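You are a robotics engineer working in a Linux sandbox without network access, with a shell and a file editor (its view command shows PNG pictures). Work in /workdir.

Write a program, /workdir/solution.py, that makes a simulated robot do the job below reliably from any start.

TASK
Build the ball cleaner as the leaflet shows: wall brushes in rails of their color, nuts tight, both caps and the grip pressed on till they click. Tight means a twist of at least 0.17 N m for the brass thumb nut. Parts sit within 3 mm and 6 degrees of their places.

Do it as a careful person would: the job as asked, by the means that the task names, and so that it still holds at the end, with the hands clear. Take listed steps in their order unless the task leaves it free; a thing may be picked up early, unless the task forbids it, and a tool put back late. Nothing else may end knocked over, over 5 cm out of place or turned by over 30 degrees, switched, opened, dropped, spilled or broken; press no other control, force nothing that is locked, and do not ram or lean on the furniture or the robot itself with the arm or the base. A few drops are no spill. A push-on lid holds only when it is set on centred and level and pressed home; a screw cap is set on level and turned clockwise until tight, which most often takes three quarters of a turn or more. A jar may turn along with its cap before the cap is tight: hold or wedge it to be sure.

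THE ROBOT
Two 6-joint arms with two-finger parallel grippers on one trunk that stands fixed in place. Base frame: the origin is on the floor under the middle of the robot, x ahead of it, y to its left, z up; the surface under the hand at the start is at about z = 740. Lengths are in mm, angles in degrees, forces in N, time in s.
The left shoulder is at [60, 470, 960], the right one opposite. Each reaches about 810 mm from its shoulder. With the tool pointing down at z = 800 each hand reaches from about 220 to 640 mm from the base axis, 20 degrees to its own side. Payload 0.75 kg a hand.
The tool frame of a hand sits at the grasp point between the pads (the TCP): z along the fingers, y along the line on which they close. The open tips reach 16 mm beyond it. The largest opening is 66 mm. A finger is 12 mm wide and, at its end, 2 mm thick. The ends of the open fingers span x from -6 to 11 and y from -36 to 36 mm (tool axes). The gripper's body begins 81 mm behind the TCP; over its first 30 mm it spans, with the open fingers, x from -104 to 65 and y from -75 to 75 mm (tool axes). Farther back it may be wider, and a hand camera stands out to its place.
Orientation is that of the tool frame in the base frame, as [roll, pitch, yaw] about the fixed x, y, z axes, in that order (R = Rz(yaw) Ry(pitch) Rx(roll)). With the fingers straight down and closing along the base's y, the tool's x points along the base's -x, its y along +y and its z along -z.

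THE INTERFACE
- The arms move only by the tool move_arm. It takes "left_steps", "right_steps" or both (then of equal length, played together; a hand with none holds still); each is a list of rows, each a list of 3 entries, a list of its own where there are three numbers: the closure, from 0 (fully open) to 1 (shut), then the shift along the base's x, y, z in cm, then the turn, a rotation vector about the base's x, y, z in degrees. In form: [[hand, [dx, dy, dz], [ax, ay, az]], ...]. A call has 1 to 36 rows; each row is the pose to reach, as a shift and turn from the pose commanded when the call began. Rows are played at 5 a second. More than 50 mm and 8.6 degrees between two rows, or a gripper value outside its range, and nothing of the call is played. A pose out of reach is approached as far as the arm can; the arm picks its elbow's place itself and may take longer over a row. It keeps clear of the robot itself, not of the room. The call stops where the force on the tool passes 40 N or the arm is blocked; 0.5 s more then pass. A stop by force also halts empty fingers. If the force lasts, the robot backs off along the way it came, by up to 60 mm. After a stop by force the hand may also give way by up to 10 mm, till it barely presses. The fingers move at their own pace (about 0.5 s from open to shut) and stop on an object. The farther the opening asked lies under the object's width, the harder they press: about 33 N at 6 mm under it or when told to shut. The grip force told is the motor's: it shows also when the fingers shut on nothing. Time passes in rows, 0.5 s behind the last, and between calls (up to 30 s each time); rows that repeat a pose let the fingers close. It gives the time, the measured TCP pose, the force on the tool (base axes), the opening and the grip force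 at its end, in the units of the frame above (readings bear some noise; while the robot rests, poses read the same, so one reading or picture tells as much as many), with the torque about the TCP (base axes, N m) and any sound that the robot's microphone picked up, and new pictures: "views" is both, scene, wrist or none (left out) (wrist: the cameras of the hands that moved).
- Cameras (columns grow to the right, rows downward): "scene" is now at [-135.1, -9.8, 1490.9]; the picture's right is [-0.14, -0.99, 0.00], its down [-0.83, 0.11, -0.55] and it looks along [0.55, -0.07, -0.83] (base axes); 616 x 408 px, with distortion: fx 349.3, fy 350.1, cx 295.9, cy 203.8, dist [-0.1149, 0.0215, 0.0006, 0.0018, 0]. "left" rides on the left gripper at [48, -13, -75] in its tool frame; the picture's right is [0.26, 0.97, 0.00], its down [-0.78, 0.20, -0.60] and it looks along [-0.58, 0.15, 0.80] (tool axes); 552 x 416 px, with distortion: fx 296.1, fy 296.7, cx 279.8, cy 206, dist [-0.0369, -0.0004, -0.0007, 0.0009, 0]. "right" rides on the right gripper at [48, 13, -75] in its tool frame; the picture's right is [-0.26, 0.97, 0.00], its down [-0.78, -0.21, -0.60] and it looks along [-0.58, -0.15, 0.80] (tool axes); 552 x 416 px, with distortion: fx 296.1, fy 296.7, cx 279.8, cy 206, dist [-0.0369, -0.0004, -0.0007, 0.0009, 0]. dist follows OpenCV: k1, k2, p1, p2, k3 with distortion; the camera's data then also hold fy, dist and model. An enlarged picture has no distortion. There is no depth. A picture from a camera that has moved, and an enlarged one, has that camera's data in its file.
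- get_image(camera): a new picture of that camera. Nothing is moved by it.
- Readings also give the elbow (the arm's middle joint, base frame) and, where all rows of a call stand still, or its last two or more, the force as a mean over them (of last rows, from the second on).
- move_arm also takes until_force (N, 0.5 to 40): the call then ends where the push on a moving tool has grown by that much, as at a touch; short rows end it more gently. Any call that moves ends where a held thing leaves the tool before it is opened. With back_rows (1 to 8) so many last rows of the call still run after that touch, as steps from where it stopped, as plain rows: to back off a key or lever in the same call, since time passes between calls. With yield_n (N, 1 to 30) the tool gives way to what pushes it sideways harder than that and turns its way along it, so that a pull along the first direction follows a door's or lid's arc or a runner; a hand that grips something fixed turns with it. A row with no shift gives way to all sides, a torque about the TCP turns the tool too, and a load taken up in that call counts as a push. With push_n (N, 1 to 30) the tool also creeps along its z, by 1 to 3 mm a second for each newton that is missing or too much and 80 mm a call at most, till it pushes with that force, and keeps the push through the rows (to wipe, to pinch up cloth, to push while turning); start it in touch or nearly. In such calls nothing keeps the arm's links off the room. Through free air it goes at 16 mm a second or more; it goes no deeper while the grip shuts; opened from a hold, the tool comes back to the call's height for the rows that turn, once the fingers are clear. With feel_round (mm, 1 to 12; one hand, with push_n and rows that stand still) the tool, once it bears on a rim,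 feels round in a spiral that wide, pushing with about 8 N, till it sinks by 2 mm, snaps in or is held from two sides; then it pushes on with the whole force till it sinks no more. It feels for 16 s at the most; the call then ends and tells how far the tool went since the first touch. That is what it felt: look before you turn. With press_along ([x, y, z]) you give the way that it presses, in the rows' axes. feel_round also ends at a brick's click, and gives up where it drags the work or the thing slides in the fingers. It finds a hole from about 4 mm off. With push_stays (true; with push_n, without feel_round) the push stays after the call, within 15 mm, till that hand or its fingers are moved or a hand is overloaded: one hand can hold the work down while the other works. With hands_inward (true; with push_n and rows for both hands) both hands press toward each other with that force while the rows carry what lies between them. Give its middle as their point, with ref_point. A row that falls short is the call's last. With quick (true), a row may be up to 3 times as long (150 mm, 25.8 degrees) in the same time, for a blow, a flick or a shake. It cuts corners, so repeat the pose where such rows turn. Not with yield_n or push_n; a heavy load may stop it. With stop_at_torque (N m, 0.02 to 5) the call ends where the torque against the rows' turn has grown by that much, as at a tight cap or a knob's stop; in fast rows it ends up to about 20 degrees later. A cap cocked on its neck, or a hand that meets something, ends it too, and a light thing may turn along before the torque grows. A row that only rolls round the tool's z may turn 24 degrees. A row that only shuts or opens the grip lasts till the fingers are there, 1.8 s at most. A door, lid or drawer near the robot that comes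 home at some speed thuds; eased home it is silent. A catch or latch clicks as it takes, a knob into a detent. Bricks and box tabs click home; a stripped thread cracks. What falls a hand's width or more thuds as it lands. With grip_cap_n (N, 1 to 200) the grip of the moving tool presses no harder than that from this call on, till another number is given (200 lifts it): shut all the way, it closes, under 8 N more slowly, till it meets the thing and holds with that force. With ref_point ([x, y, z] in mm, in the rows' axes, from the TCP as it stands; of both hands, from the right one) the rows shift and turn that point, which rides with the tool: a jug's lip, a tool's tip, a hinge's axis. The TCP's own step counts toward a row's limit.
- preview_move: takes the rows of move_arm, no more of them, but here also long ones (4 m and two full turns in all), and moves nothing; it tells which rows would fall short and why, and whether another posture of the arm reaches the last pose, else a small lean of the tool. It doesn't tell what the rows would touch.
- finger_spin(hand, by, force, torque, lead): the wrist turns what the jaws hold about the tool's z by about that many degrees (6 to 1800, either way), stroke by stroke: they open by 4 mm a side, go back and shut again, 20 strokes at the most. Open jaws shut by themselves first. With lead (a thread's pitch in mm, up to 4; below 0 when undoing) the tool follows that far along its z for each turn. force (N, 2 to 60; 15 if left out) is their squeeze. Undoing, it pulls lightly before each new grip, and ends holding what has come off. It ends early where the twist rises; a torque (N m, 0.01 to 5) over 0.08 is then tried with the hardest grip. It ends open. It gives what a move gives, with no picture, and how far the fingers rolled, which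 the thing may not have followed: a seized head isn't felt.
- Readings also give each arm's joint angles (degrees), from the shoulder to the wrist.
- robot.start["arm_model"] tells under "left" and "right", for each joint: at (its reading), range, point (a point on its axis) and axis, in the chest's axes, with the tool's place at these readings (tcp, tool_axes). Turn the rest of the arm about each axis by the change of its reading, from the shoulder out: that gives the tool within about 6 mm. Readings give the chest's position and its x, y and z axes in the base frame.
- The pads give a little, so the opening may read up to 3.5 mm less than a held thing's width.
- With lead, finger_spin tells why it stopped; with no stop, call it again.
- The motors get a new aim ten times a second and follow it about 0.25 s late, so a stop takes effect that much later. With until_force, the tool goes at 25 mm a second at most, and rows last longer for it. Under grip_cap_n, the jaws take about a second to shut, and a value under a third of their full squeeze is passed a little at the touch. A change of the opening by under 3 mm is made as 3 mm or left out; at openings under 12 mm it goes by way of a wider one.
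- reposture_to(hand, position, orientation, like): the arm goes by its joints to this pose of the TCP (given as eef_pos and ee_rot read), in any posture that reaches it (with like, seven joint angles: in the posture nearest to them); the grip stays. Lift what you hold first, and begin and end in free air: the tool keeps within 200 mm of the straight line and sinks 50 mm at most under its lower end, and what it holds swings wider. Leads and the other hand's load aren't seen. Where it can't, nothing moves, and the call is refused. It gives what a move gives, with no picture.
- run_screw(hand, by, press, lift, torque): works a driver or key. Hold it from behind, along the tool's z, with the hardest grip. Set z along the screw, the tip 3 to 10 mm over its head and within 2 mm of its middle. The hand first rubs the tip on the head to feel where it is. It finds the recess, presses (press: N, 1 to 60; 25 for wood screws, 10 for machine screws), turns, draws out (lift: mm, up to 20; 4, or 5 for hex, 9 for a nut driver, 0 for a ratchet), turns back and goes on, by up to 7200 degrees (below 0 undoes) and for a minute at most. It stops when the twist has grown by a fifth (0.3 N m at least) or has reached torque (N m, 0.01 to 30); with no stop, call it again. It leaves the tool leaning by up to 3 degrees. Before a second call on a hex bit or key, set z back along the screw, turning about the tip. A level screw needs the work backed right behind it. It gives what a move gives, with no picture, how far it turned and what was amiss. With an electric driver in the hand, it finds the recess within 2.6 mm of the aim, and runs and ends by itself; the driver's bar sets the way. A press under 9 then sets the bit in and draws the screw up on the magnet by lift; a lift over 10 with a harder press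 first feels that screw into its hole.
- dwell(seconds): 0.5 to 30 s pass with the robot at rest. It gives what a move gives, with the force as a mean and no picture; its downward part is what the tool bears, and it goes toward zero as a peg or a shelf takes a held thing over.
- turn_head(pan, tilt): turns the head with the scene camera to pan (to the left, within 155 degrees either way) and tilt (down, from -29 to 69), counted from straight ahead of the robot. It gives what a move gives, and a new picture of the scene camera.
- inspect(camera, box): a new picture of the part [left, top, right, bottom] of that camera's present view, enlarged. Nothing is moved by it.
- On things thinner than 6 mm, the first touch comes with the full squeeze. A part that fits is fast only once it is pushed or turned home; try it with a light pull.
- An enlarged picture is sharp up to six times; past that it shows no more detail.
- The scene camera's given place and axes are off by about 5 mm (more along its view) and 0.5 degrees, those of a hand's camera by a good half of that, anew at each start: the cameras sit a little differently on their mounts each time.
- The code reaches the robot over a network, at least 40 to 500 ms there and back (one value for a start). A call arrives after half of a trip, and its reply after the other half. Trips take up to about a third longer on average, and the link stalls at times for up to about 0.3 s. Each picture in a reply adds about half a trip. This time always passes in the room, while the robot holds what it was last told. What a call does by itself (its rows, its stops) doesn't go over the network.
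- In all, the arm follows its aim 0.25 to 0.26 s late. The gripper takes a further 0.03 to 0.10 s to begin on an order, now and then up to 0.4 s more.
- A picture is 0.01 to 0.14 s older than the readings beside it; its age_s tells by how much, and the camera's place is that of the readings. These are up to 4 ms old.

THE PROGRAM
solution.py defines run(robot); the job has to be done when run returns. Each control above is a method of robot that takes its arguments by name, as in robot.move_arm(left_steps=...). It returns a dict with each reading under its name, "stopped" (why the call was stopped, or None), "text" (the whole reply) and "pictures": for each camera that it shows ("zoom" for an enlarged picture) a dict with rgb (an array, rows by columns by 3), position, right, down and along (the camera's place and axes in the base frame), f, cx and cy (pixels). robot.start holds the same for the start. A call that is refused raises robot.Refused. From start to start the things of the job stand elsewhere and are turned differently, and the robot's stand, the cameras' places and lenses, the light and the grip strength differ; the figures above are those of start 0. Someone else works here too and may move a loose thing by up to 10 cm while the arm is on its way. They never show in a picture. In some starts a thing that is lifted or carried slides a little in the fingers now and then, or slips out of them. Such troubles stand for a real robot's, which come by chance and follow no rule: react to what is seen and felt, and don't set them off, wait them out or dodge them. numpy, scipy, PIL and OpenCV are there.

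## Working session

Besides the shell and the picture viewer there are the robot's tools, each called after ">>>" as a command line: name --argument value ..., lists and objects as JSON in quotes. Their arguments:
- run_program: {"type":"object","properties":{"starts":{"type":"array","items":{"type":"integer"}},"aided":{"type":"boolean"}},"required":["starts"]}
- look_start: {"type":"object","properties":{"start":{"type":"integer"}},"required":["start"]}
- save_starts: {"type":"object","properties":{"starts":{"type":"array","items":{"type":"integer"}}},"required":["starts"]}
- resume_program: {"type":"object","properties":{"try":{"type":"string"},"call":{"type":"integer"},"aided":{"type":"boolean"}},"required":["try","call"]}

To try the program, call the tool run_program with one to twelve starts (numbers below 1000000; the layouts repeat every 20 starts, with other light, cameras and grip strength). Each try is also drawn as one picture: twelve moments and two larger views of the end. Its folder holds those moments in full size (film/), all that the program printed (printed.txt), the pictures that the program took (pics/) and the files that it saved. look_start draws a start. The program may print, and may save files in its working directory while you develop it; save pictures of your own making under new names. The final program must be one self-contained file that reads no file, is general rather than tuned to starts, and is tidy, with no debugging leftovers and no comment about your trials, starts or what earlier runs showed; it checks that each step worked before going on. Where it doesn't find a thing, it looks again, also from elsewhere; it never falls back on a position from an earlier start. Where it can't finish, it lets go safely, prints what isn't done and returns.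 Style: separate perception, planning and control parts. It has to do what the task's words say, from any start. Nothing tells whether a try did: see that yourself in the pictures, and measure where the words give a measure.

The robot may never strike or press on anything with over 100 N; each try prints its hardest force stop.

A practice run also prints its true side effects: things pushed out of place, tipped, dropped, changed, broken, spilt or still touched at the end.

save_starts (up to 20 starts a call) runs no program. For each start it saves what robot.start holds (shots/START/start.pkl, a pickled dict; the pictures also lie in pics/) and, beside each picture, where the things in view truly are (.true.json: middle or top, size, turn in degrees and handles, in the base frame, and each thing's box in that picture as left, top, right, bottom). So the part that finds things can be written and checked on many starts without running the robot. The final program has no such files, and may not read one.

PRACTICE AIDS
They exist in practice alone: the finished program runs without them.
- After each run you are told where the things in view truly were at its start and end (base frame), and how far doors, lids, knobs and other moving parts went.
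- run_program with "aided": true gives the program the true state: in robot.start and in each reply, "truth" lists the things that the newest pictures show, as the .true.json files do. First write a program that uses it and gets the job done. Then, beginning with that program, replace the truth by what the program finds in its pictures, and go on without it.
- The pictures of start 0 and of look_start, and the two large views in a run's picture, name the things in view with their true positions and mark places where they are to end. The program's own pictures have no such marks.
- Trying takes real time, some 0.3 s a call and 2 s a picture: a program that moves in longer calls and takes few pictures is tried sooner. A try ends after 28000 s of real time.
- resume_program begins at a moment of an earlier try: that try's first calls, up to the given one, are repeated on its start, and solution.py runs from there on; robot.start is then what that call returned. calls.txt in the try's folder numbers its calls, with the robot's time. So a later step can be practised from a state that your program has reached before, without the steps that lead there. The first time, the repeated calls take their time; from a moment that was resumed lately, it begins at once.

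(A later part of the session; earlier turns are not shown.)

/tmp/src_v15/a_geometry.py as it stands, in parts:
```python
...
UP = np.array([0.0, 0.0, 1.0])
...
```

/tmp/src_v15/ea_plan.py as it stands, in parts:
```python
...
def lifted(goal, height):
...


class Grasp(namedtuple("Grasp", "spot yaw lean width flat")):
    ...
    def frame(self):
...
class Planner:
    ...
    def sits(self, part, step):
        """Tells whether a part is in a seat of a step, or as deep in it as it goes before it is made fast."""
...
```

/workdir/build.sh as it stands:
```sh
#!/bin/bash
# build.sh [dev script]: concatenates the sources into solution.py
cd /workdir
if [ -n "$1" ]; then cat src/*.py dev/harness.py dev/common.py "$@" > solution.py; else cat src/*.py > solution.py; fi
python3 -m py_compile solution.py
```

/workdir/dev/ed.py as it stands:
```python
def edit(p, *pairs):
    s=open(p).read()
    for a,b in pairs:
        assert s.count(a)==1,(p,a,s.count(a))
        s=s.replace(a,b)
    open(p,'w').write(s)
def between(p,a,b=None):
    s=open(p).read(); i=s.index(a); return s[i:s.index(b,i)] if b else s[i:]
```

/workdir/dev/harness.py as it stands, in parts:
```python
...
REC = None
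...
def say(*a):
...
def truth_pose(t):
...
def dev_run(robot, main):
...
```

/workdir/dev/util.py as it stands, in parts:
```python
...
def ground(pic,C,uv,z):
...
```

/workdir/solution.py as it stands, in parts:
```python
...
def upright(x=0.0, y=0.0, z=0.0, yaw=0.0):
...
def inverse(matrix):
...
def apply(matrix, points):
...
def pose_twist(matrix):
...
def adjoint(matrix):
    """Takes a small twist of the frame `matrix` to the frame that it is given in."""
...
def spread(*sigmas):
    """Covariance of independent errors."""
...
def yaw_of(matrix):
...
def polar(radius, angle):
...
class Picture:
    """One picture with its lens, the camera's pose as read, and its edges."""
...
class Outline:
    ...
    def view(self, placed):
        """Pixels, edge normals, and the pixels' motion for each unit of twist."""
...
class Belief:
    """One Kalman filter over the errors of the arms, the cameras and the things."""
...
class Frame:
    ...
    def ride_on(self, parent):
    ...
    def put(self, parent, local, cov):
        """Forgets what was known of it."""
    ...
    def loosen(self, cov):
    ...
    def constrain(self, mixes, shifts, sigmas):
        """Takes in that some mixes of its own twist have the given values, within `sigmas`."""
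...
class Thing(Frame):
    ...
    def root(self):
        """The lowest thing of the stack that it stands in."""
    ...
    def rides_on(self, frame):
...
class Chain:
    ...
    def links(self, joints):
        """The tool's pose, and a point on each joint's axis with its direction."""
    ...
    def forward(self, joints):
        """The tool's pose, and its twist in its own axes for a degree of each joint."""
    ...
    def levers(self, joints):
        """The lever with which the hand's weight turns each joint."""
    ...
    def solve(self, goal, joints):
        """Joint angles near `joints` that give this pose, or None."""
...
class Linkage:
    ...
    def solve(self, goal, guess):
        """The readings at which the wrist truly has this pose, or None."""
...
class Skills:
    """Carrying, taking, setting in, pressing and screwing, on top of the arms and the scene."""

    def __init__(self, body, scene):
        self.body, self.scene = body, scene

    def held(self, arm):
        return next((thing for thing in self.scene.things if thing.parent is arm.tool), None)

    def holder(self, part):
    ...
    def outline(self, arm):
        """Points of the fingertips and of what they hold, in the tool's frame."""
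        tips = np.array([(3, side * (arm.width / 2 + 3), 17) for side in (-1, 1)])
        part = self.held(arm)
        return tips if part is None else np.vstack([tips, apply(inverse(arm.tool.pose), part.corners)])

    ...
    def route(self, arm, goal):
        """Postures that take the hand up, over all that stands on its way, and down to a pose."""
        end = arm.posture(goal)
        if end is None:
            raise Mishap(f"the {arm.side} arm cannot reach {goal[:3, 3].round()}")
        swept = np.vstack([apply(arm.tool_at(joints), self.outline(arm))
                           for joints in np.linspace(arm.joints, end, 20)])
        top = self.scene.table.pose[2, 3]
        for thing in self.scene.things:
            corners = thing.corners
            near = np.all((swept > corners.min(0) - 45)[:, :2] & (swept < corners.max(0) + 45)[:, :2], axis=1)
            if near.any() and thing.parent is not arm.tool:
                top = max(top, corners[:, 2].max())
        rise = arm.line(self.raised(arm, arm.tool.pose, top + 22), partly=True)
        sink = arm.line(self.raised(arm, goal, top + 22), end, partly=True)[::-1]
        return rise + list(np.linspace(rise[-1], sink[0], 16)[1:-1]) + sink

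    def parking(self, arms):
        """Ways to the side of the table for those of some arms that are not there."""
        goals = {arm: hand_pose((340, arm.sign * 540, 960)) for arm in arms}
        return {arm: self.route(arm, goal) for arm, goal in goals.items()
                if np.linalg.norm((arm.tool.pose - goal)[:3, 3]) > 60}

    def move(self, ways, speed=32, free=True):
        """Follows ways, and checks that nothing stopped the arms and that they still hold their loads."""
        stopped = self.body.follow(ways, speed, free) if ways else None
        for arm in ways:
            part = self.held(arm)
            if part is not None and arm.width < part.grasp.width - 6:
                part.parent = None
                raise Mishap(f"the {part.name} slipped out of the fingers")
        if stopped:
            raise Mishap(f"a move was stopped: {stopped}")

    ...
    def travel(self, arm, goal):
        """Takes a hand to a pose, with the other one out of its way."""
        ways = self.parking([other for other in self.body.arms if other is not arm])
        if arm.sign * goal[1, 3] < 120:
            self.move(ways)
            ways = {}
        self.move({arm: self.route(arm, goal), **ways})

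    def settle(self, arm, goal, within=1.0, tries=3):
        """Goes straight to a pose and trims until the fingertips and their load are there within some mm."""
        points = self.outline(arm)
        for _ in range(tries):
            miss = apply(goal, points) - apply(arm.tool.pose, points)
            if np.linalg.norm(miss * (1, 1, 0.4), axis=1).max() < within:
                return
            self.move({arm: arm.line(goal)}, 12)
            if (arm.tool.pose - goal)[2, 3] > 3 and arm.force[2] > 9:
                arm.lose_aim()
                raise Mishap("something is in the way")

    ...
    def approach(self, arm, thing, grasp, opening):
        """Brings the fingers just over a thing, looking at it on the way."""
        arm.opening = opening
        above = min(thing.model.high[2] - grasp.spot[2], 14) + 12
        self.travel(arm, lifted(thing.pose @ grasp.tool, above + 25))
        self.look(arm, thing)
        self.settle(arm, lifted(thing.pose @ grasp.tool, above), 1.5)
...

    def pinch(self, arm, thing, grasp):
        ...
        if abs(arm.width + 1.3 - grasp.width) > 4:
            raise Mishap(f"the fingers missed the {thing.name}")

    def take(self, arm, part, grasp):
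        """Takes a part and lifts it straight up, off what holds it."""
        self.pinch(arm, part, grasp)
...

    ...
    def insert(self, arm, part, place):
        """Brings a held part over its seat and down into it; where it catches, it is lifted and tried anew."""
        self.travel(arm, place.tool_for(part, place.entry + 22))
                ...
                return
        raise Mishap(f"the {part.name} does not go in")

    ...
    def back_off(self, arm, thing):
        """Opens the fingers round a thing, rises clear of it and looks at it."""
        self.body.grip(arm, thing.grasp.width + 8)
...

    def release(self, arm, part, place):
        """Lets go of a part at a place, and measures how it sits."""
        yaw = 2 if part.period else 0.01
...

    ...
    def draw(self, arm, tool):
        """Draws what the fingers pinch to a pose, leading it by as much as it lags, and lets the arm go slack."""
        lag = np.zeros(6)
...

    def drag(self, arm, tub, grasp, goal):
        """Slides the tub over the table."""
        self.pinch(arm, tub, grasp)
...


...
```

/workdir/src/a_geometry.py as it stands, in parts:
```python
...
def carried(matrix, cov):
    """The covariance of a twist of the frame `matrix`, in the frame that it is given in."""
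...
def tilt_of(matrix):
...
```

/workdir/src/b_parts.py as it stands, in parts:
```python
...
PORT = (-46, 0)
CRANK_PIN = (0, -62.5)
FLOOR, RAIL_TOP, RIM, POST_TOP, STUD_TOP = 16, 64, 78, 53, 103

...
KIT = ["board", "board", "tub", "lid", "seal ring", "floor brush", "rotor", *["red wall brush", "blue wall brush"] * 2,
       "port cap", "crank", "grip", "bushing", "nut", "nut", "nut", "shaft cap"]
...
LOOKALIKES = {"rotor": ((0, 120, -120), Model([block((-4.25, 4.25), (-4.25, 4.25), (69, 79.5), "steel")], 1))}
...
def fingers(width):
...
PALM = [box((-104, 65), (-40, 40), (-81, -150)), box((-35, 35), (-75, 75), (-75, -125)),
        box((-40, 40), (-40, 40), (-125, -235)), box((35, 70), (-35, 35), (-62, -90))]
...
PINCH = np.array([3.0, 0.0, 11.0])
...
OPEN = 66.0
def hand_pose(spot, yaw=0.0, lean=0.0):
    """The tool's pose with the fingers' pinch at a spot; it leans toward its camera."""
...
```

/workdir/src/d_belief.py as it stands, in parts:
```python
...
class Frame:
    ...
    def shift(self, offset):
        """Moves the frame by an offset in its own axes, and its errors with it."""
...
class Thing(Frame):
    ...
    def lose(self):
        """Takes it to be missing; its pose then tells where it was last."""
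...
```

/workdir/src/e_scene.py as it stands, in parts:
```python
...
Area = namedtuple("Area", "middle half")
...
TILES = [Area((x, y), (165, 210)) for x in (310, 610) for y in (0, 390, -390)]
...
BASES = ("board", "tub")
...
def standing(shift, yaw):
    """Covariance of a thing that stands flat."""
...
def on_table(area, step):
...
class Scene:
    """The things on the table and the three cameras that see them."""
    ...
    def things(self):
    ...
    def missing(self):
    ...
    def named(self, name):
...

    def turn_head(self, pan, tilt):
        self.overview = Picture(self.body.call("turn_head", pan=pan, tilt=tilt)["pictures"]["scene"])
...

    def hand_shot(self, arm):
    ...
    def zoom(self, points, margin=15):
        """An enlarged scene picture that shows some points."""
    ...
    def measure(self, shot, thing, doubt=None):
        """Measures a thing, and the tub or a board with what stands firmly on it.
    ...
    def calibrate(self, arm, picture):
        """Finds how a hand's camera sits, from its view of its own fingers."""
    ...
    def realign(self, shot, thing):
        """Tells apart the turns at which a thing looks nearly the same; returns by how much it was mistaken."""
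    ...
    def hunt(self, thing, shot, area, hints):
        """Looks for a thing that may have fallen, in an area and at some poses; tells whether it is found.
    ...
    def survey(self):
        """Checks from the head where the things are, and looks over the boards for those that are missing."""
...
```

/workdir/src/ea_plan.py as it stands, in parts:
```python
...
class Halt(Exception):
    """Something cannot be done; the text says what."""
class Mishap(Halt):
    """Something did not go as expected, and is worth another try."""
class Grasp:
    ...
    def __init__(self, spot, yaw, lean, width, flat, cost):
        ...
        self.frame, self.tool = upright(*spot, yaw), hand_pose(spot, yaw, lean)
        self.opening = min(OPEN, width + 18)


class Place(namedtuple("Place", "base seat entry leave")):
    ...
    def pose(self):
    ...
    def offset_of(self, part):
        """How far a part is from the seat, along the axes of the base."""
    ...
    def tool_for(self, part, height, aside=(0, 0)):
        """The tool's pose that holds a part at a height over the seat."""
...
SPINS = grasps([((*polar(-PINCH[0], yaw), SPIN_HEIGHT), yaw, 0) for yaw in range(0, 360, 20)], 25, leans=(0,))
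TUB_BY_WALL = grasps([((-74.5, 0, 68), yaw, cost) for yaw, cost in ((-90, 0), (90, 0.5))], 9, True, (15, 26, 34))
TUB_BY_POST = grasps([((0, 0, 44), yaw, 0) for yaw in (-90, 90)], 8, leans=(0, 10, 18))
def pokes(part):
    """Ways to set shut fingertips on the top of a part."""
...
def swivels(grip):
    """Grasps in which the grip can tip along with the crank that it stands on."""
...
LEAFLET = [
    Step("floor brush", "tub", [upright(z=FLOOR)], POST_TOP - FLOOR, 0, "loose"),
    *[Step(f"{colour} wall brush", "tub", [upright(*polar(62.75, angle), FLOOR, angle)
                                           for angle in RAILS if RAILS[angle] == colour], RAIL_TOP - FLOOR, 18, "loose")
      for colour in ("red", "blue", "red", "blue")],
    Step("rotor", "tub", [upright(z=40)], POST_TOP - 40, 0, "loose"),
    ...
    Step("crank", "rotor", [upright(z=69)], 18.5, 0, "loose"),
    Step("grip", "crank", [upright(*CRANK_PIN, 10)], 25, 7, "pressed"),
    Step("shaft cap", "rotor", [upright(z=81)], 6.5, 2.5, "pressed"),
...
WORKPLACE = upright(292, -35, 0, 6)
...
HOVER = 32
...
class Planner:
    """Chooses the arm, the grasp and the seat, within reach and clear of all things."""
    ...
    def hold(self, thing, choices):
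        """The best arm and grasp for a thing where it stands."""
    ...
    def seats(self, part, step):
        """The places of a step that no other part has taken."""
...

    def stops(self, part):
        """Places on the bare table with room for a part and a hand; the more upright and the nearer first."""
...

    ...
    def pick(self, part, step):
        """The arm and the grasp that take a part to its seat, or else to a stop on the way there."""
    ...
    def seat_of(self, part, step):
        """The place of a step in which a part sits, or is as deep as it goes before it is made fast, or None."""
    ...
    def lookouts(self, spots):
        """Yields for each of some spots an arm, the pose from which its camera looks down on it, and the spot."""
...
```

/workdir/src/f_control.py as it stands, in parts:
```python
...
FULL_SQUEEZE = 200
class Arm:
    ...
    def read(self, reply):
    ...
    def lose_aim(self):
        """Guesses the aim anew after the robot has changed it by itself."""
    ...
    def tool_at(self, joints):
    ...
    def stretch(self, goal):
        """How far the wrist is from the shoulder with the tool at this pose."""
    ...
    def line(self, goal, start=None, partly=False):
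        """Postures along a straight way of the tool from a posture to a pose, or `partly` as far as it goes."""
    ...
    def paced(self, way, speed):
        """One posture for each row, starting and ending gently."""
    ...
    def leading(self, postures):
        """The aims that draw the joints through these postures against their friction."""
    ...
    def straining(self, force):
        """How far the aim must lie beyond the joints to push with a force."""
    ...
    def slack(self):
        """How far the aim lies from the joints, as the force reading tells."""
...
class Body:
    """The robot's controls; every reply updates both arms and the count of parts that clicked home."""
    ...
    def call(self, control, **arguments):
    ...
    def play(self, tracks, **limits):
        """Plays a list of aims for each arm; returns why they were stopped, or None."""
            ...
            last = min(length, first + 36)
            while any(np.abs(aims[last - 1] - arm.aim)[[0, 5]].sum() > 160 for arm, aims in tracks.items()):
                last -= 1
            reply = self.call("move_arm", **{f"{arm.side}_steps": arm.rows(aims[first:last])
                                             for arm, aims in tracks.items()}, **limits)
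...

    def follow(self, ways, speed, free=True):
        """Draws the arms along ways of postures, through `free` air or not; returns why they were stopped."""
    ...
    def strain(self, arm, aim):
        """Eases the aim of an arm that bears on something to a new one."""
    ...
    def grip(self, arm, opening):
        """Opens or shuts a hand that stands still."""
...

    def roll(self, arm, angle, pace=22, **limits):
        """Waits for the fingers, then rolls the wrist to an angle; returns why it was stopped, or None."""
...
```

```bash
cd /workdir && cat > src/g_skills.py <<'EOF'
# =============================================================================
# Control: moves that are guided by pictures
# =============================================================================

# Sideways offsets at which a part is tried on its seat, one after another.
PROBES = np.array([(0, 0)] * 3 + [polar(0.5 + 0.07 * i, 137.5 * i) for i in range(9)])
PRESS_FORCES = (10, 15, 19, 23, 28, 33)
ROLL, STROKES, NUT_SQUEEZE, NUT_TORQUE = 160, 16, 14, 0.22
NEAREST_AIM = 222.0
CLEARANCE = 22.0


class Skills:
    """Carrying, taking, setting in, pressing and screwing, on top of the arms and the scene."""

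    def __init__(self, body, scene):
        self.body, self.scene = body, scene

    def held(self, arm):
        return next((thing for thing in self.scene.things if thing.parent is arm.tool), None)

    def holder(self, part):
        return next((arm for arm in self.body.arms if part.parent is arm.tool), None)

    def outline(self, arm):
        """Points of the fingertips and of what they hold, in the tool's frame."""
        tips = np.array([(3, side * (arm.width / 2 + 3), 17) for side in (-1, 1)])
        part = self.held(arm)
        return tips if part is None else np.vstack([tips, apply(inverse(arm.tool.pose), part.corners)])

    def bulk(self, arm):
        return np.vstack([self.outline(arm)] + [lump.vertices for lump in PALM])

    def raised(self, arm, goal, lowest):
        """A pose over `goal` with all of the hand and its load above a height, drawn in to stay in reach."""
        goal = lifted(goal, max(0, lowest - apply(goal, self.bulk(arm))[:, 2].min()))
        while arm.stretch(goal) > arm.REACH:
            inward = (arm.shoulder - apply(goal, (0, 0, -200))) * (1, 1, 0)
            goal = pose(3 * inward / np.linalg.norm(inward)) @ goal
        return goal

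    def route(self, arm, goal):
        """Postures that take the hand up, over all that stands on its way, and down to a pose."""
        end = arm.posture(goal)
        if end is None:
            raise Mishap(f"the {arm.side} arm cannot reach {goal[:3, 3].round()}")
        swept = np.vstack([apply(arm.tool_at(joints), self.bulk(arm)) for joints in np.linspace(arm.joints, end, 20)])
        lowest = self.scene.table.pose[2, 3] + CLEARANCE
        for thing in self.scene.things:
            corners = thing.corners
            near = np.all((swept > corners.min(0) - 45)[:, :2] & (swept < corners.max(0) + 45)[:, :2], axis=1)
            if thing.parent is not arm.tool and np.any(near & (swept[:, 2] < corners[:, 2].max() + 60)):
                lowest = max(lowest, corners[:, 2].max() + CLEARANCE)
        rise = arm.line(self.raised(arm, arm.tool.pose, lowest), partly=True)
        sink = arm.line(self.raised(arm, goal, lowest), end, partly=True)[::-1]
        middle = [arm.posture(self.raised(arm, arm.tool_at(joints), lowest), joints)
                  for joints in np.linspace(rise[-1], sink[0], 16)[1:-1]]
        return rise + [joints for joints in middle if joints is not None] + sink

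    def parking(self, arms):
        """Ways to the side of the table for those of some arms that are not there."""
        goals = {arm: hand_pose((340, arm.sign * 540, 960)) for arm in arms}
        return {arm: self.route(arm, goal) for arm, goal in goals.items()
                if np.linalg.norm((arm.tool.pose - goal)[:3, 3]) > 60}

    def move(self, ways, speed=32, free=True):
        """Follows ways, and checks that nothing stopped the arms and that they still hold their loads."""
        stopped = self.body.follow(ways, speed, free) if ways else None
        for arm in ways:
            part = self.held(arm)
            if part is not None and (arm.width < part.grasp.width - 6 or "left the tool" in str(stopped)):
                part.lose()
                raise Mishap(f"the {part.name} slipped out of the fingers")
        if stopped:
            raise Mishap(f"a move was stopped: {stopped}")

    def park(self):
        """Lets go of what the hands only pinch, and takes them out of the way."""
        for arm in self.body.arms:
            if self.held(arm) is None and arm.opening < arm.width - 1:
                self.body.grip(arm, arm.width + 10)
        self.move(self.parking(self.body.arms))

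    def travel(self, arm, goal):
        """Takes a hand to a pose, with the other one out of its way."""
        ways = self.parking([other for other in self.body.arms if other is not arm])
        if arm.sign * goal[1, 3] < 120:
            self.move(ways)
            ways = {}
        self.move({arm: self.route(arm, goal), **ways})

    def settle(self, arm, goal, within=1.0, tries=3):
        """Goes straight to a pose and trims until the fingertips and their load are there within some mm."""
        points = self.outline(arm)
        for _ in range(tries):
            miss = apply(goal, points) - apply(arm.tool.pose, points)
            if np.linalg.norm(miss * (1, 1, 0.4), axis=1).max() < within:
                return
            self.move({arm: arm.line(goal)}, 12)
            if (arm.tool.pose - goal)[2, 3] > 3 and arm.force[2] > 9:
                arm.lose_aim()
                raise Mishap("something is in the way")

    def rise(self, arm, height):
        self.move({arm: arm.line(self.raised(arm, lifted(arm.tool.pose, height), 0), partly=True)}, 12)

    def look(self, arm, *things):
        """Measures things with what they stand on; the head helps with large loads and where the hand fails."""
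        base, target, load = things[0].root, things[-1], self.held(arm)
        order = list(dict.fromkeys([base, *self.scene.turning_with(things[0]), *things]))
        shot = self.scene.hand_shot(arm)
        views = [{thing: self.scene.measure(shot, thing) for thing in order}]
        if False in (views[0][base], views[0][target]) or target is load and load.size > 200:
            shot = self.scene.zoom(np.vstack([thing.corners for thing in order]))
            views.append({thing: self.scene.measure(shot, thing) for thing in order})
        if base is self.scene.tub and not views[0][base] and views[-1][base] is False:
            raise Mishap("the tub is not where it was")
        if not any(view[target] for view in views) and any(view[target] is False for view in views):
            if target is load:
                load.loosen(load.doubt)
            else:
                target.miss()
            raise Mishap(f"the {target.name} is not where it was")

    def peer(self, arm, goal):
        """A picture from an empty hand at a pose."""
        arm.opening = OPEN
        self.travel(arm, goal)
        shot = self.scene.hand_shot(arm)
        for base in self.scene.things:
            if base.name in BASES:
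                self.scene.measure(shot, base)
        return shot

    def approach(self, arm, thing, grasp):
        """Brings the fingers just over a thing, looking at it on the way."""
        arm.opening = grasp.opening
        above = np.clip(thing.top - (thing.pose @ grasp.frame)[2, 3], -6, 14) + 12
        self.travel(arm, lifted(thing.pose @ grasp.tool, above + 25))
        self.look(arm, thing)
        self.settle(arm, lifted(thing.pose @ grasp.tool, above), 1.5)
        self.look(arm, thing)
        thing.grasp = grasp

    def check_hold(self, arm, thing):
        if abs(arm.width + 1.3 - thing.grasp.width) > 4:
            thing.miss()
            raise Mishap(f"the fingers missed the {thing.name}")

    def pinch(self, arm, thing):
        """Shuts the fingers on a thing that they have approached."""
        self.settle(arm, thing.pose @ thing.grasp.tool, 1.2)
        self.body.grip(arm, 0)
        thing.root.loosen(standing(1.5, 0.5))
        self.check_hold(arm, thing)

    def take(self, arm, part):
        """Takes a part and lifts it straight up, off what holds it."""
        self.pinch(arm, part)
        part.ride_on(arm.tool)
        grasp = part.grasp
        part.doubt = carried(grasp.frame, spread(3, 0.3, 3, 1, 6, 2))
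        part.loosen(carried(grasp.frame, spread(0.7, 3, 0.7, 3, 1.5, 3 if grasp.flat else 1)))
        off = pose_twist(inverse(grasp.frame) @ grasp.tool @ part.local @ grasp.frame)
        fixed = [1, 3, 5] if grasp.flat else [1, 3]
        part.constrain(adjoint(inverse(grasp.frame))[fixed], -off[fixed], [0.25, 0.7, 1.0][:len(fixed)])
        arm.unsure += 0.15 ** 2
        self.rise(arm, 28)
        self.look(arm, part)

    def lower(self, arm, part, place, aside=(0, 0)):
        """Lowers a held part in short steps, so that it never bears hard on anything; returns its offset."""
        lowest = place.leave - 3
        while True:
            height = max(place.offset_of(part)[2] - 7, lowest)
            self.move({arm: arm.line(place.tool_for(part, height, aside))}, 5, free=False)
            if place.offset_of(part)[2] > height + 2.2 or height == lowest:
                return place.offset_of(part)

    def insert(self, arm, part, place):
        """Brings a held part over its seat and down into it; where it catches, it is lifted and tried anew."""
        self.travel(arm, place.tool_for(part, place.entry + HOVER))
        part.loosen(0.03 * part.doubt)
        self.look(arm, place.base, part)
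        height, drift = place.entry, np.zeros(2)
        for count, probe in enumerate(PROBES):
            if count % 3 == 0:
                self.move({arm: arm.line(place.tool_for(part, height + 6))}, 12)
                part.loosen(0.03 * part.doubt if count else 0)
                self.look(arm, place.base, part)
            aside = probe - drift if height > place.entry - 4 else np.zeros(2)
            self.move({arm: arm.line(place.tool_for(part, height + 2.5, aside))}, 12)
            offset = self.lower(arm, part, place, aside)
            if offset[2] < place.leave + 2.5:
                return
            height = min(offset[2], place.entry + 3)
            drift += (offset[:2] - aside - drift) / (count + 2)
        raise Mishap(f"the {part.name} does not go in")

    def set_down(self, arm, part, place):
        """Lays a held part on the table."""
        self.travel(arm, place.tool_for(part, 25))
        self.look(arm, part)
        self.settle(arm, place.tool_for(part, 7), 1.5)
        self.lower(arm, part, place)
        self.release(arm, part, place)
        part.doubt = carried(pose(rotation=place.seat[:3, :3].T), standing(4, 3))

    def back_off(self, arm, thing):
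        """Opens the fingers round a thing, rises clear of it and looks at it."""
        self.body.grip(arm, thing.grasp.width + 8)
        self.rise(arm, min(thing.top - apply(arm.tool.pose, PINCH)[2], 20) + 25)
        self.look(arm, thing)

    def release(self, arm, part, place):
        """Lets go of a part at a place, and measures how it sits."""
        yaw = 2 if part.period else 0.01
        part.put(place.base, place.seat, spread(0.7, 0.7, 2 + place.leave / 4, 1, 1, yaw))
        part.doubt = spread(2, 2, 4 + place.leave / 2, 3, 3, 2.5 * yaw)
        part.root.loosen(standing(0.7, 0.3))
        self.back_off(arm, part)
        part.doubt = spread(0.5, 0.5, 0.5, 2, 2, 1.5 * yaw)

    def bear_down(self, arm, part, touch):
        """Pushes straight down from a pose, harder and harder, until a part clicks home."""
        clicks = self.body.clicks
        for force in PRESS_FORCES:
            posture = arm.line(lifted(touch, (arm.tool.pose - touch)[2, 3]))[-1]
            if self.body.strain(arm, posture + arm.straining((0, 0, -force))) or self.body.clicks > clicks:
                break
        self.body.strain(arm, arm.joints)
        part.root.loosen(standing(0.7, 0.3))

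    def poke(self, arm, part, grasp):
        """Presses on the top of a part with shut fingers."""
        self.approach(arm, part, grasp)
        touch = part.pose @ grasp.tool
        self.settle(arm, lifted(touch, 4), 0.8)
        clicks = self.body.clicks
        self.move({arm: arm.line(lifted(touch, -2))}, 5, free=False)
        if self.body.clicks == clicks:
            self.bear_down(arm, part, touch)
        part.loosen(spread(0.5, 0.5, 3, 1, 1, 0.01))
        self.rise(arm, 25)

    def steer(self, arm, grip, grasp, press):
        """Pinches the grip, presses it down its pin if told to, and points the crank as in the leaflet."""
        self.approach(arm, grip, grasp)
        self.pinch(arm, grip)
        crank, rotor = grip.parent, grip.parent.parent
        if press:
            self.bear_down(arm, grip, arm.tool.pose)
            grip.shift(pose((0, 0, CRANK_TOP - grip.local[2, 3])))
        rotor.shift(upright(yaw=-yaw_of(rotor.local @ crank.local)))
        for _ in range(2):
            self.move({arm: arm.line(grip.pose @ grasp.tool)}, 5, free=False)
        rotor.loosen(spread(0.3, 0.3, 0.3, 1, 1, 2))
        crank.loosen(spread(0.3, 0.3, 0.5, 1.5, 0.5, 1))
        grip.loosen(spread(0.2, 0.2, 1.5, 0.5, 0.5, 0.01))
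        self.back_off(arm, grip)

    def stroke(self, arm, nut, place):
        """Rolls the open hand back round a nut, and turns the nut on; tells whether it held against that."""
        arm.opening = nut.grasp.width + 10
        self.body.roll(arm, -ROLL, 3, grip_cap_n=FULL_SQUEEZE)
        self.look(arm, nut)
        yaw = yaw_of(inverse(place.pose) @ arm.tool.pose @ inverse(nut.grasp.tool))
        self.settle(arm, place.pose @ upright(yaw=yaw) @ nut.grasp.tool, 1.0, 2)
        arm.opening = 0
        stopped = self.body.roll(arm, ROLL, -1.5, grip_cap_n=NUT_SQUEEZE, stop_at_torque=NUT_TORQUE)
        self.check_hold(arm, nut)
        nut.loosen(spread(0.1, 0.1, 1, 0.3, 0.3, 0.01))
        nut.root.loosen(standing(0.5, 0.3))
        return bool(stopped)

    def prove(self, arm):
        """Twists a pinched nut slowly; tells whether it takes the torque that makes it tight."""
        return bool(self.body.roll(arm, min(arm.aim[5] + 50, ROLL + 10), 0, 2, stop_at_torque=NUT_TORQUE))

    def screw(self, arm, nut, grasp, place):
        """Turns a nut down its stud in strokes of the wrist; tells whether it got tight."""
        self.approach(arm, nut, grasp)
        tight = any(self.stroke(arm, nut, place) and self.prove(arm) for _ in range(STROKES))
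        self.body.strain(arm, arm.joints)
        self.back_off(arm, nut)
        return tight and place.offset_of(nut)[2] < 2.5

    def draw(self, arm, tool):
        """Draws what the fingers pinch to a pose, leading it by as much as it lags, and lets the arm go slack."""
        lag = np.zeros(6)
        for _ in range(4):
            aims = [joints + lag for joints in arm.paced(arm.line(tool), 12)]
            aims = [aim for aim in aims if arm.chain.links(aim)[0][0, 3] > NEAREST_AIM]
            if not aims or self.body.play({arm: aims}) or np.linalg.norm((arm.tool.pose - tool)[:2, 3]) < 5:
                break
            lag = 0.9 * (arm.aim - arm.joints)
        self.body.strain(arm, arm.joints)

    def drag(self, arm, tub, grasp, goal):
        """Slides the tub over the table."""
        self.approach(arm, tub, grasp)
        self.pinch(arm, tub)
        self.draw(arm, goal @ grasp.tool)
        moved = inverse(tub.parent.pose) @ arm.tool.pose @ inverse(grasp.tool)
        tub.put(tub.parent, upright(*moved[:2, 3], 0, yaw_of(moved)), standing(8, 6))
        self.back_off(arm, tub)


EOF
cat > src/h_job.py <<'EOF'
# =============================================================================
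# The job: the leaflet's steps, each checked and tried again where needed
# =============================================================================

HEAD_ANGLES = [(0, 46), (14, 54), (-14, 54), (0, 38)]
TRIES = 8


class Job:
    """Builds the ball cleaner; `fitted` lists the parts that are done, each with its step."""

    def __init__(self, robot):
        belief = Belief()
        self.body = Body(robot, belief)
        self.scene = Scene(self.body, belief)
        self.planner = Planner(self.body.arms, self.scene)
        self.skills = Skills(self.body, self.scene)
        self.fitted = []

    def views(self, last):
        """Yields shots with the area to search in each: round a spot and all over, from the head and the hands."""
        for area in [Area(last, (130, 130))] + TILES:
            yield self.scene.zoom(on_table(area, 30), 25), area
        tub = self.scene.tub.pose[:2, 3]
        spots = [last, tub] + [tub + polar(140, angle) for angle in (0, 90, -90)] \
            + [board.pose[:2, 3] for board in self.scene.named("board")]
        for arm, goal, spot in self.planner.lookouts(spots):
            yield self.skills.peer(arm, goal), Area(spot, (110, 110))

    def find(self, thing, seats):
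        """Clears the view, checks where all things are, and searches for one that is missing."""
        last = thing.pose[:2, 3]
        hints = [seat for seat in seats if np.linalg.norm(seat[:2, 3] - last) < 20]
        for angles in HEAD_ANGLES[:2]:
            self.skills.park()
            self.scene.turn_head(*angles)
            self.scene.survey()
            if thing.parent or any(self.scene.hunt(thing, *view, hints) for view in self.views(last)):
                return
        raise Halt(f"the {thing.name} is nowhere to be seen")

    def persist(self, action, thing, step=None):
        """Does something with a thing, and tries it again after a mishap."""
        mishap = None
        for _ in range(TRIES):
            try:
                if mishap or not thing.parent:
                    self.find(thing, self.planner.sitting_poses(thing, step) if step else [])
                return action(thing, step) if step else action(thing)
            except Mishap as trouble:
                print(f"Trouble: {trouble}.")
                mishap = trouble
        raise Halt(mishap)

    def fetch(self, tub):
        """Draws the tub to the workplace: by its wall, and the last bit by its post."""
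        goal = self.scene.table.pose @ WORKPLACE
        if np.linalg.norm((tub.pose - goal)[:2, 3]) > 80:
            arm, grasp = self.planner.hold(tub, TUB_BY_WALL)
            self.skills.drag(arm, tub, grasp, goal)
        for _ in range(2):
            if np.linalg.norm((tub.pose - goal)[:2, 3]) > 12:
                arm, grasp = self.planner.hold(tub, TUB_BY_POST)
                self.skills.drag(arm, tub, grasp, pose(goal[:3, 3], tub.pose[:3, :3]))

    def carry(self, part, step):
        """Takes a part to its seat, or to a stop on the way; a close look at it may end that early."""
        arm = self.skills.holder(part)
        if arm is None:
            arm, grasp = self.planner.pick(part, step)
            self.skills.approach(arm, part, grasp)
            if self.planner.seat_of(part, step) \
                    or part.name in LOOKALIKES and self.scene.realign(self.scene.hand_shot(arm), part):
                return
            self.skills.take(arm, part)
        place = self.planner.place(arm, part, self.planner.seats(part, step))
        if place.base is self.scene.table:
            self.skills.set_down(arm, part, place)
        else:
            self.skills.insert(arm, part, place)
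            self.skills.release(arm, part, place)

    def press_home(self, part):
        """Presses a part on, and any other one that has come off meanwhile, until all have clicked."""
        pressed = [part] + [other for other, step in self.fitted[::-1] if step.finish == "pressed" and other is not part]
        part.fast = True
        for target in pressed[:1] + pressed:
            if self.body.clicks < len(pressed) and target.name == "grip":
                arm, grasp = self.planner.hold(target, swivels(target))
                self.skills.steer(arm, target, grasp, press=True)
            elif self.body.clicks < len(pressed):
                arm, grasp = self.planner.hold(target, pokes(target))
                self.skills.poke(arm, target, grasp)
        if self.body.clicks < len(pressed):
            part.fast = False
            raise Mishap(f"the {part.name} does not click")

    def point_crank(self, grip, within):
        """Turns the crank by its grip until it points as in the leaflet."""
        for _ in range(3):
            if abs(yaw_of(inverse(self.scene.tub.pose) @ grip.parent.pose)) > within:
                arm, grasp = self.planner.hold(grip, swivels(grip))
                self.skills.steer(arm, grip, grasp, press=False)

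    def fit(self, part, step):
        """Does what is still to do for a step."""
        for _ in range(5):
            if not part.fast and (self.skills.holder(part) or not self.planner.seat_of(part, step)):
                self.carry(part, step)
        if not part.fast:
            place = self.planner.seat_of(part, step)
            if place is None:
                raise Mishap(f"the {part.name} does not sit right")
            part.ride_on(place.base)
            if step.finish == "screwed":
                arm, grasp = self.planner.hold(part, SPINS)
                part.fast = self.skills.screw(arm, part, grasp, place)
                if not part.fast:
                    raise Mishap(f"the {part.name} does not get tight")
        if step.finish == "pressed":
            self.press_home(part)
        if part.name == "grip":
            self.point_crank(part, 2.5)

    def do(self, step):
        spare = [part for part in self.scene.kit
                 if part.name == step.part and all(part is not other for other, _ in self.fitted)]
        part = max(spare, key=lambda part: part.pose[0, 3] if part.parent else 0)
        self.persist(self.fit, part, step)
        self.fitted.append((part, step))

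    def prepare(self):
        """Finds the kit, from more sides as long as something is missing, and brings the tub within reach."""
        for arm in self.body.arms:
            self.scene.calibrate(arm, Picture(self.body.robot.start["pictures"][arm.side]))
        self.skills.park()
        for angles in HEAD_ANGLES:
            self.scene.turn_head(*angles)
            self.scene.survey()
            if not self.scene.missing:
                break
        self.persist(self.fetch, self.scene.tub)

    def build(self):
        self.prepare()
        for step in LEAFLET:
            self.do(step)
        self.skills.park()

    def wind_up(self):
        """Sets down what is still held, and takes the hands out of the way."""
        for _ in range(3):
            try:
                for arm in self.body.arms:
                    part = self.skills.held(arm)
                    if part is not None:
                        self.skills.set_down(arm, part, self.planner.place(arm, part, []))
                self.skills.park()
                return
            except Halt as trouble:
                print(f"Trouble: {trouble}.")


def run(robot):
    job = Job(robot)
    try:
        job.build()
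        print("The ball cleaner is built.")
    except Halt as reason:
        job.wind_up()
        print(f"Stopped: {reason}. Not done: {', '.join(step.part for step in LEAFLET[len(job.fitted):])}.")
EOF
cat > /tmp/e4.py <<'EOF'
exec(open('/workdir/dev/ed.py').read())
p='src/f_control.py'
edit(p,(between(p,'    def roll(self'),'''    def roll(self, arm, angle, lift, pace=22, **limits):
        """Waits for the fingers, lifts a hand a little and rolls its wrist to an angle; returns why it stopped."""
        tool, _, axes = arm.chain.links(arm.aim - arm.SAG * arm.chain.levers(arm.aim))
        turns = np.linspace(0, angle - arm.aim[5], int(abs(angle - arm.aim[5]) / pace) + 2)
        rows = [[arm.closure, [0, 0, 0], [0, 0, 0]]]
        rows += [[arm.closure, [0, 0, lift / 10], (share * axes[5]).tolist()] for share in turns]
        stopped = self.call("move_arm", **{f"{arm.side}_steps": rows}, **limits)["stopped"]
        rise = np.linalg.solve(arm.chain.forward(arm.aim)[1], np.r_[lift * tool[2, :3], 0, 0, 0])
        arm.aim = np.r_[(arm.aim + rise)[:5], angle]
        if stopped:
            arm.lose_aim()
        return stopped


'''))
edit('src/e_scene.py',('''    def turn_head(self''','''    def turning_with(self, thing):
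        """What rides on the rotor, the topmost first, if a thing is the rotor or one of those."""
        riders = [rider for rider in self.things for rotor in self.named("rotor") if rider.rides_on(rotor)]
        return sorted(riders, key=lambda rider: -rider.top) if thing.name == "rotor" or thing in riders else []

    def turn_head(self'''))
edit('src/b_parts.py',("CRANK_PIN = (0, -62.5)\n","CRANK_PIN, CRANK_TOP = (0, -62.5), 10\n"))
edit('src/ea_plan.py',("upright(*CRANK_PIN, 10)","upright(*CRANK_PIN, CRANK_TOP)"),
("        self.opening = min(OPEN, width + 18)\n","        self.opening = min(OPEN, width + 18) if width else 0\n"),
('''    def stops(self, part):''','''    def sitting_poses(self, part, step):
        """The poses that a part may have once it is set on one of its seats."""
        return [lifted(place.pose, height) for place in (self.seats(part, step) if self.scene.named(step.base) else ())
                for height in {0, place.leave}]

    def stops(self, part):'''))
EOF
python3 /tmp/e4.py; tail -c 200 src/e_scene.py | cat -A | tail -3; tail -3 src/ea_plan.py; printf '\n\n' >> src/e_scene.py; printf '\n\n' >> src/ea_plan.py; ./build.sh && python3 -m pyflakes solution.py; cat dev/p1.py
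```

```text
, Area(board.pose[:2, 3], np.ptp(board.corners, axis=0)[:2] / 2))$
                 for board in self.named("board")]$
        self.comb(views, [thing for thing in self.missing if thing.grasp is None])$
                     @ pose((25, 0, -190)) for lean in (0, 15, 30)]
            for goal in [goal for goal in goals if self.workable(arm, goal, 0, OPEN, None)][:1]:
                yield arm, goal, spot
exec(open('dev/off.py').read())
class Fake: start=pickle.load(open('shots/0/start.pkl','rb'))
def trial(x,y,yaw,verbose=False):
    job=Job(Fake()); sc=job.scene; P=job.planner; tiny=np.eye(6)*1e-4
    for n,T in LAY+RAY:
        next(t for t in sc.kit if t.name==n and not t.parent).put(sc.table,inverse(sc.table.pose)@T,tiny)
    tub=sc.tub; out=[]
    for far in ((520,10),(543,27),(620,-60),(335,-35)):
        tub.put(sc.table,upright(*far,0,0),tiny); arm,g=P.hold(tub,TUB_BY_WALL if far[0]>400 else TUB_BY_POST); out.append(f'{arm.side[0]}{g.yaw}/{g.lean}')
    tub.put(sc.table,upright(x,y,0,yaw),tiny)
    for step in LEAFLET:
        part=max([p for p in sc.named(step.part) if not p.rides_on(tub)],key=lambda p:p.pose[0,3])
        while True:
            t=time.time()
            try:
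                arm,g=P.pick(part,step); a=arm.posture(part.pose@g.tool); part.grasp=g; pl=P.place(arm,part,step)
            except Halt as e: out.append('FAIL '+step.part); part.put(tub,step.seats[0],tiny); break
            b=arm.posture(lifted(pl.pose@g.tool,pl.leave))
            if verbose: print(f'{part.name:16s} {arm.side} spot {np.round(g.spot)} yaw {g.yaw} lean {g.lean} J7 {a[5]:.0f} {b[5]:.0f} to {pl.pose[:3,3].round()} {yaw_of(pl.seat):.0f}  {time.time()-t:.1f}s')
            out.append(f'{arm.side[0]}{g.lean}'+('*' if pl.base is sc.table else ''))
            part.put(pl.base,pl.seat,tiny)
            if step.finish=='pressed': arm,g=P.hold(part,pokes(part)); out.append(f'({arm.side[0]}{g.lean})')
            if pl.base is not sc.table: assert P.sits(part,step); break
    print(x,y,yaw,' '.join(out))
trial(292,-35,6,True)
for a in sys.argv[1:]: trial(*eval(a))
python3.13: No module named pyflakes
```

```bash
cd /workdir && cat > /tmp/e5.py <<'EOF'
exec(open('/workdir/dev/ed.py').read())
p='src/f_control.py'
edit(p,(between(p,'    def roll(self'),'''    def roll(self, arm, aim, angle, pace=22, **limits):
        """Waits for the fingers, takes up an aim and rolls the wrist to an angle; returns why it was stopped."""
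        count = int(abs(angle - aim[5]) / pace) + 2
        return self.play({arm: [arm.aim, *np.linspace(aim, np.r_[aim[:5], angle], count)]}, **limits)


'''),
('''            while any(np.abs(aims[last - 1] - arm.aim)[[0, 5]].sum() > 160 for arm, aims in tracks.items()):
                last -= 1
''',''))
p='src/g_skills.py'
edit(p,(between(p,'    def bear_down(','    def steer('),'''    def bear_down(self, arm, part, touch):
        """Pushes straight down from a pose, harder and harder, until a part clicks home."""
        clicks = self.body.clicks
        self.move({arm: arm.line(lifted(touch, -2))}, 5, free=False)
        for force in PRESS_FORCES:
            posture = arm.line(lifted(touch, (arm.tool.pose - touch)[2, 3]))[-1]
            if self.body.clicks > clicks or self.body.strain(arm, posture + arm.straining((0, 0, -force))):
                break
        part.fast |= self.body.clicks > clicks
        self.body.strain(arm, arm.joints)
        part.root.loosen(standing(0.7, 0.3))

    def poke(self, arm, part, grasp):
        """Presses on the top of a part with shut fingers."""
        self.approach(arm, part, grasp)
        touch = part.pose @ grasp.tool
        self.settle(arm, lifted(touch, 4), 0.8)
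        self.bear_down(arm, part, touch)
        part.loosen(spread(0.5, 0.5, 3, 1, 1, 0.01))
        self.rise(arm, 25)

'''),
(between(p,'    def stroke(','    def screw('),'''    def stroke(self, arm, nut, place):
        """Rolls the open hand back round a nut, and turns the nut on; tells whether it held against that."""
        arm.opening = nut.grasp.width + 10
        self.body.roll(arm, arm.aim, -ROLL, grip_cap_n=FULL_SQUEEZE)
        self.look(arm, nut)
        yaw = yaw_of(inverse(place.pose) @ arm.tool.pose @ inverse(nut.grasp.tool))
        goal = place.pose @ upright(z=np.clip(place.offset_of(nut)[2], 0, place.leave), yaw=yaw) @ nut.grasp.tool
        self.settle(arm, goal, 0.8, 2)
        arm.opening = 0
        sinking = arm.leading(arm.line(lifted(goal, -1.5)))[-1]
        stopped = self.body.roll(arm, sinking, ROLL, grip_cap_n=NUT_SQUEEZE, stop_at_torque=NUT_TORQUE)
        self.check_hold(arm, nut)
        nut.loosen(spread(0.1, 0.1, 1, 0.3, 0.3, 0.01))
        nut.root.loosen(standing(0.5, 0.3))
        return bool(stopped)

    def prove(self, arm):
        """Twists a pinched nut slowly; tells whether it takes the torque that makes it tight."""
        return bool(self.body.roll(arm, arm.aim, min(arm.aim[5] + 50, ROLL + 10), 2, stop_at_torque=NUT_TORQUE))

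'''))
p='src/h_job.py'
edit(p,('''        part.fast = True
        for target''','''        for target'''),
('''            part.fast = False
            raise Mishap(f"the {part.name} does not click")''','''            raise Mishap(f"the {part.name} does not click")'''),
('''            self.skills.insert(arm, part, place)
''','''            clicks = self.body.clicks
            self.skills.insert(arm, part, place)
            part.fast = self.body.clicks > clicks
'''))
EOF
python3 /tmp/e5.py; cat > dev/x9.py <<'EOF'
def main(robot):
    job = Job(robot); body = job.body; arm = body.right
    def tell(tag, r): print(tag, r, 'J', arm.joints.round(1), 'aim', arm.aim.round(1), 'w', arm.width, arm.squeeze, 't', REC.time)
    arm.opening = 35
    tell('a', body.roll(arm, arm.aim, -160, grip_cap_n=200))
    for k in range(2):
        try:
            arm.opening = 0
            sinking = arm.leading(arm.line(lifted(arm.tool.pose, -1.5)))[-1]
            tell('b', body.roll(arm, sinking, 160, grip_cap_n=14, stop_at_torque=0.22))
            arm.opening = 35
            tell('c', body.roll(arm, arm.aim, -160, grip_cap_n=200))
        except Mishap as m: print(m)
    try:
        rows = arm.rows(np.linspace(arm.aim, np.r_[arm.aim[:5], 160], 7)[1:]); t = REC.time
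        body.call('move_arm', right_steps=rows, quick=True); arm.aim[5] = 160; tell('quick', REC.time - t)
    except Mishap as m: print(m)
def run(robot): dev_run(robot, main)
EOF
cat > dev/common.py <<'EOF'
_follow = Body.follow
def follow(self, ways, speed, free=True):
    r = _follow(self, ways, speed, free)
    for a, w in ways.items():
        say(f"move {a.side[0]} by {(a.tool_at(w[-1]) - a.tool_at(w[0]))[:3,3].round(1)} off {(a.tool.pose - a.tool_at(w[-1]))[:3,3].round(1)} Fz {a.force[2]} w {a.width}" + ('' if free else ' C'))
    return r
Body.follow = follow
_grip = Body.grip
def grip(self, a, opening):
    _grip(self, a, opening); say('grip', a.side, a.opening, '->', a.width, a.squeeze, a.force)
Body.grip = grip
_strain = Body.strain
def strain(self, a, aim):
    r = _strain(self, a, aim); say('  strain', a.tool.pose[:3, 3].round(1), 'F', a.force, 'T', a.torque, 'w', a.width, 'clicks', self.clicks); return r
Body.strain = strain
_roll = Body.roll
def roll(self, a, aim, angle, pace=22, **k):
    r = _roll(self, a, aim, angle, pace, **k); say('  ROLL to', round(angle, 1), 'STOP' if r else '', 'J7', a.joints[5].round(1), 'aim', a.aim[5].round(1), 'pos', a.tool.pose[:3, 3].round(1), 'F', a.force, 'T', a.torque, 'w', a.width, a.squeeze); return r
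Body.roll = roll
def truths():
    out = []
    for t in REC.truth or []:
        n, T = truth_pose(t)
        if n: out.append((n, T, t))
    return out
def say_truth(scene, *names):
    T = truths(); tub = [p for n, p, _ in T if n == 'tub']
    for n, p, t in T:
        if n in names:
            q = inverse(tub[0]) @ p if tub and n != 'tub' else p
            if n == 'tub' or not tub or np.linalg.norm(q[:2, 3]) < 130: say('   TRUTH', n, q[:3, 3].round(1), round(yaw_of(q), 1), {k: v for k, v in t.items() if k not in ('name', 'centre', 'yaw', 'box', 'camera', 'size')})
_lower = Skills.lower
def lower(self, arm, part, place, aside=(0, 0)):
    say('  before lower', pose_twist(inverse(place.pose) @ part.pose).round(1), 'aside', np.round(aside, 1))
    h = _lower(self, arm, part, place, aside)
    say('  LOWERED', part.name, h.round(1), pose_twist(inverse(place.pose) @ part.pose)[3:].round(1), 'F', arm.force)
    return h
Skills.lower = lower
_approach = Skills.approach
def approach(self, arm, part, grasp):
    t = part.pose @ grasp.tool
    say('===== APPROACH', part.name, arm.side, grasp.frame[:3, 3].round(), 'yaw', round(yaw_of(grasp.frame)), 'lean', round(180 - tilt_of(grasp.tool)), 'tilt', round(180 - tilt_of(t)), 'w', grasp.width, 'at', part.pose[:3, 3].round())
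    _approach(self, arm, part, grasp)
Skills.approach = approach
_take = Skills.take
def take(self, arm, part):
    _take(self, arm, part); say('  in hand', pose_twist(part.grasp.tool @ part.local).round(1))
Skills.take = take
_release = Skills.release
def release(self, arm, part, place):
    try: _release(self, arm, part, place)
    finally:
        say('  RELEASED', part.name, pose_twist(inverse(place.pose) @ part.pose).round(1)); say_truth(self.scene, part.name, 'rotor' if place.base is not part.root else '')
Skills.release = release
_steer = Skills.steer
def steer(self, arm, grip, grasp, press):
    crank = grip.parent
    try: _steer(self, arm, grip, grasp, press)
    finally:
        say('  STEERED', press, 'clicks', self.body.clicks, 'crank', pose_twist(inverse(self.scene.tub.pose) @ crank.pose).round(1), 'grip', pose_twist(grip.local).round(1)); say_truth(self.scene, 'rotor', 'crank', 'grip')
Skills.steer = steer
_screw = Skills.screw
def screw(self, arm, nut, grasp, place):
    r = _screw(self, arm, nut, grasp, place); say('  SCREWED', r, place.offset_of(nut).round(1)); say_truth(self.scene, 'nut', 'tub'); return r
Skills.screw = screw
_drag = Skills.drag
def drag(self, arm, tub, grasp, goal):
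    _drag(self, arm, tub, grasp, goal); say('  DRAGGED', tub.pose[:3, 3].round(1), round(yaw_of(tub.pose), 1)); say_truth(self.scene, 'tub')
Skills.drag = drag
_survey = Scene.survey
def survey(self):
    t0 = _time.process_time(); _survey(self)
    say('SURVEY', f'{_time.process_time() - t0:.0f}s', 'missing', [t.name for t in self.missing], '; '.join(f"{t.name} {t.pose[:3, 3].round()} {yaw_of(t.pose):.0f}" for t in self.things if not t.rides_on(self.tub)))
Scene.survey = survey
_accept = Scene.accept
def accept(self, thing, sightings):
    top = sorted(sightings, key=lambda s: -s.score)[:4]
    say('  SIGHT', thing.name, ' | '.join(f"{s.score:.2f} {s.ground[:3, 3].round()} y{yaw_of(s.ground):.0f} t{tilt_of(s.stance.rest):.0f}" for s in top))
    return _accept(self, thing, sightings)
Scene.accept = accept
_realign = Scene.realign
def realign(self, shot, thing):
    r = _realign(self, shot, thing); say('  REALIGN', r); return r
Scene.realign = realign
_mishap = Halt.__init__
def mishap(self, *a):
    _mishap(self, *a); say('MISHAP' if isinstance(self, Mishap) else 'HALT', *a)
Halt.__init__ = mishap
def layout(robot):
    d = [np.abs(np.array(pickle.load(open(f'/workdir/shots/{i}/start.pkl', 'rb'))['left_eef_pos']) - robot.start['left_eef_pos']).sum() for i in range(20)]
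    return int(np.argmin(d))
def steps(*names):
    return [next(s for s in LEAFLET if s.part == n) for n in names]
def finish(job):
    job.skills.park(); tub = job.scene.tub; job.scene.measure(job.scene.zoom(np.vstack([tub.corners, tub.corners + 50 * UP])), tub); say_truth(job.scene, *KIT)
final_run = run
def run(robot): dev_run(robot, main)
EOF
./build.sh dev/x9.py
```

```text
(no output)
```

>>> run_program --starts '[0]' --aided true

```text
start 0: the program ran to its end; ended at 24 s after 6 calls; force stops 0; side effects: none; picture: runs/016_start0/film.png
truly, at the start (base frame, mm): ball cleaner tub middle [515.0, 11.0, 791.0], turned -94.0 degrees; round floor brush middle [605.0, 362.0, 761.0], turned -90.0 degrees; red wall brush middle [460.0, 185.0, 779.0], turned -90.0 degrees; red wall brush middle [600.0, 185.0, 779.0], turned -90.0 degrees; blue wall brush middle [530.0, 185.0, 779.0], turned -90.0 degrees; blue wall brush middle [670.0, 185.0, 779.0], turned -90.0 degrees; paddle rotor middle [473.0, 291.0, 793.0], turned -30.0 degrees; seal ring middle [615.0, 362.0, 763.0], turned -90.0 degrees; teal bushing middle [472.0, 405.0, 758.0], turned -90.0 degrees; ball cleaner lid middle [615.0, -342.0, 769.0], turned -90.0 degrees; crank arm middle [465.0, -275.0, 767.0], turned -90.0 degrees; brass thumb nut middle [675.0, -155.0, 757.0], turned -90.0 degrees; brass thumb nut middle [610.0, -155.0, 757.0], turned -90.0 degrees; brass thumb nut middle [545.0, -155.0, 757.0], turned -90.0 degrees; green port cap middle [472.0, -168.0, 755.0], turned -90.0 degrees; black shaft cap middle [530.0, -218.0, 757.0], turned -90.0 degrees
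truly, at the end (base frame, mm): ball cleaner tub middle [515.0, 11.0, 791.0], turned -94.0 degrees; round floor brush middle [605.0, 362.0, 761.0], turned -90.0 degrees; red wall brush middle [460.0, 185.0, 779.0], turned -90.0 degrees; red wall brush middle [600.0, 185.0, 779.0], turned -90.0 degrees; blue wall brush middle [530.0, 185.0, 779.0], turned -90.0 degrees; blue wall brush middle [670.0, 185.0, 779.0], turned -90.0 degrees; paddle rotor middle [473.0, 291.0, 793.0], turned -30.0 degrees; seal ring middle [615.0, 362.0, 763.0], turned -90.0 degrees; teal bushing middle [472.0, 405.0, 758.0], turned -90.0 degrees; ball cleaner lid middle [615.0, -342.0, 769.0], turned -90.0 degrees; crank arm middle [465.0, -275.0, 767.0], turned -90.0 degrees; brass thumb nut middle [545.0, -155.0, 757.0], turned -90.0 degrees; green port cap middle [472.0, -168.0, 755.0], turned -90.0 degrees; black shaft cap middle [530.0, -218.0, 757.0], turned -90.0 degrees; red crank grip middle [470.0, -390.0, 769.0], turned -90.0 degrees; cleaner brush board middle [570.0, 300.0, 752.0], turned -90.0 degrees
a None J [  51.8   16.    73.1    0.4   91.8 -159.6] aim [  51.7   16.    72.8    0.2   92.4 -160. ] w 35.0 0.0 t 3.3
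b None J [ 51.8  15.9  73.9   0.7  91.2 159. ] aim [ 51.8  16.   73.7   0.4  91.4 160. ] w 0.0 5.5 t 9.0
c None J [  51.8   15.9   74.1    0.6   90.8 -159.7] aim [  51.8   16.    73.7    0.4   91.4 -160. ] w 35.0 0.0 t 13.5
b None J [ 51.8  15.8  75.    0.8  89.9 159. ] aim [ 51.8  15.9  74.7   0.6  90.4 160. ] w 0.0 6.4 t 19.2
c None J [  51.9   15.8   75.1    0.7   89.7 -159.2] aim [  51.8   15.9   74.7    0.6   90.4 -160. ] w 35.0 0.1 t 23.6
move_arm was refused: row 1 steps farther than a row can; nothing moved
```

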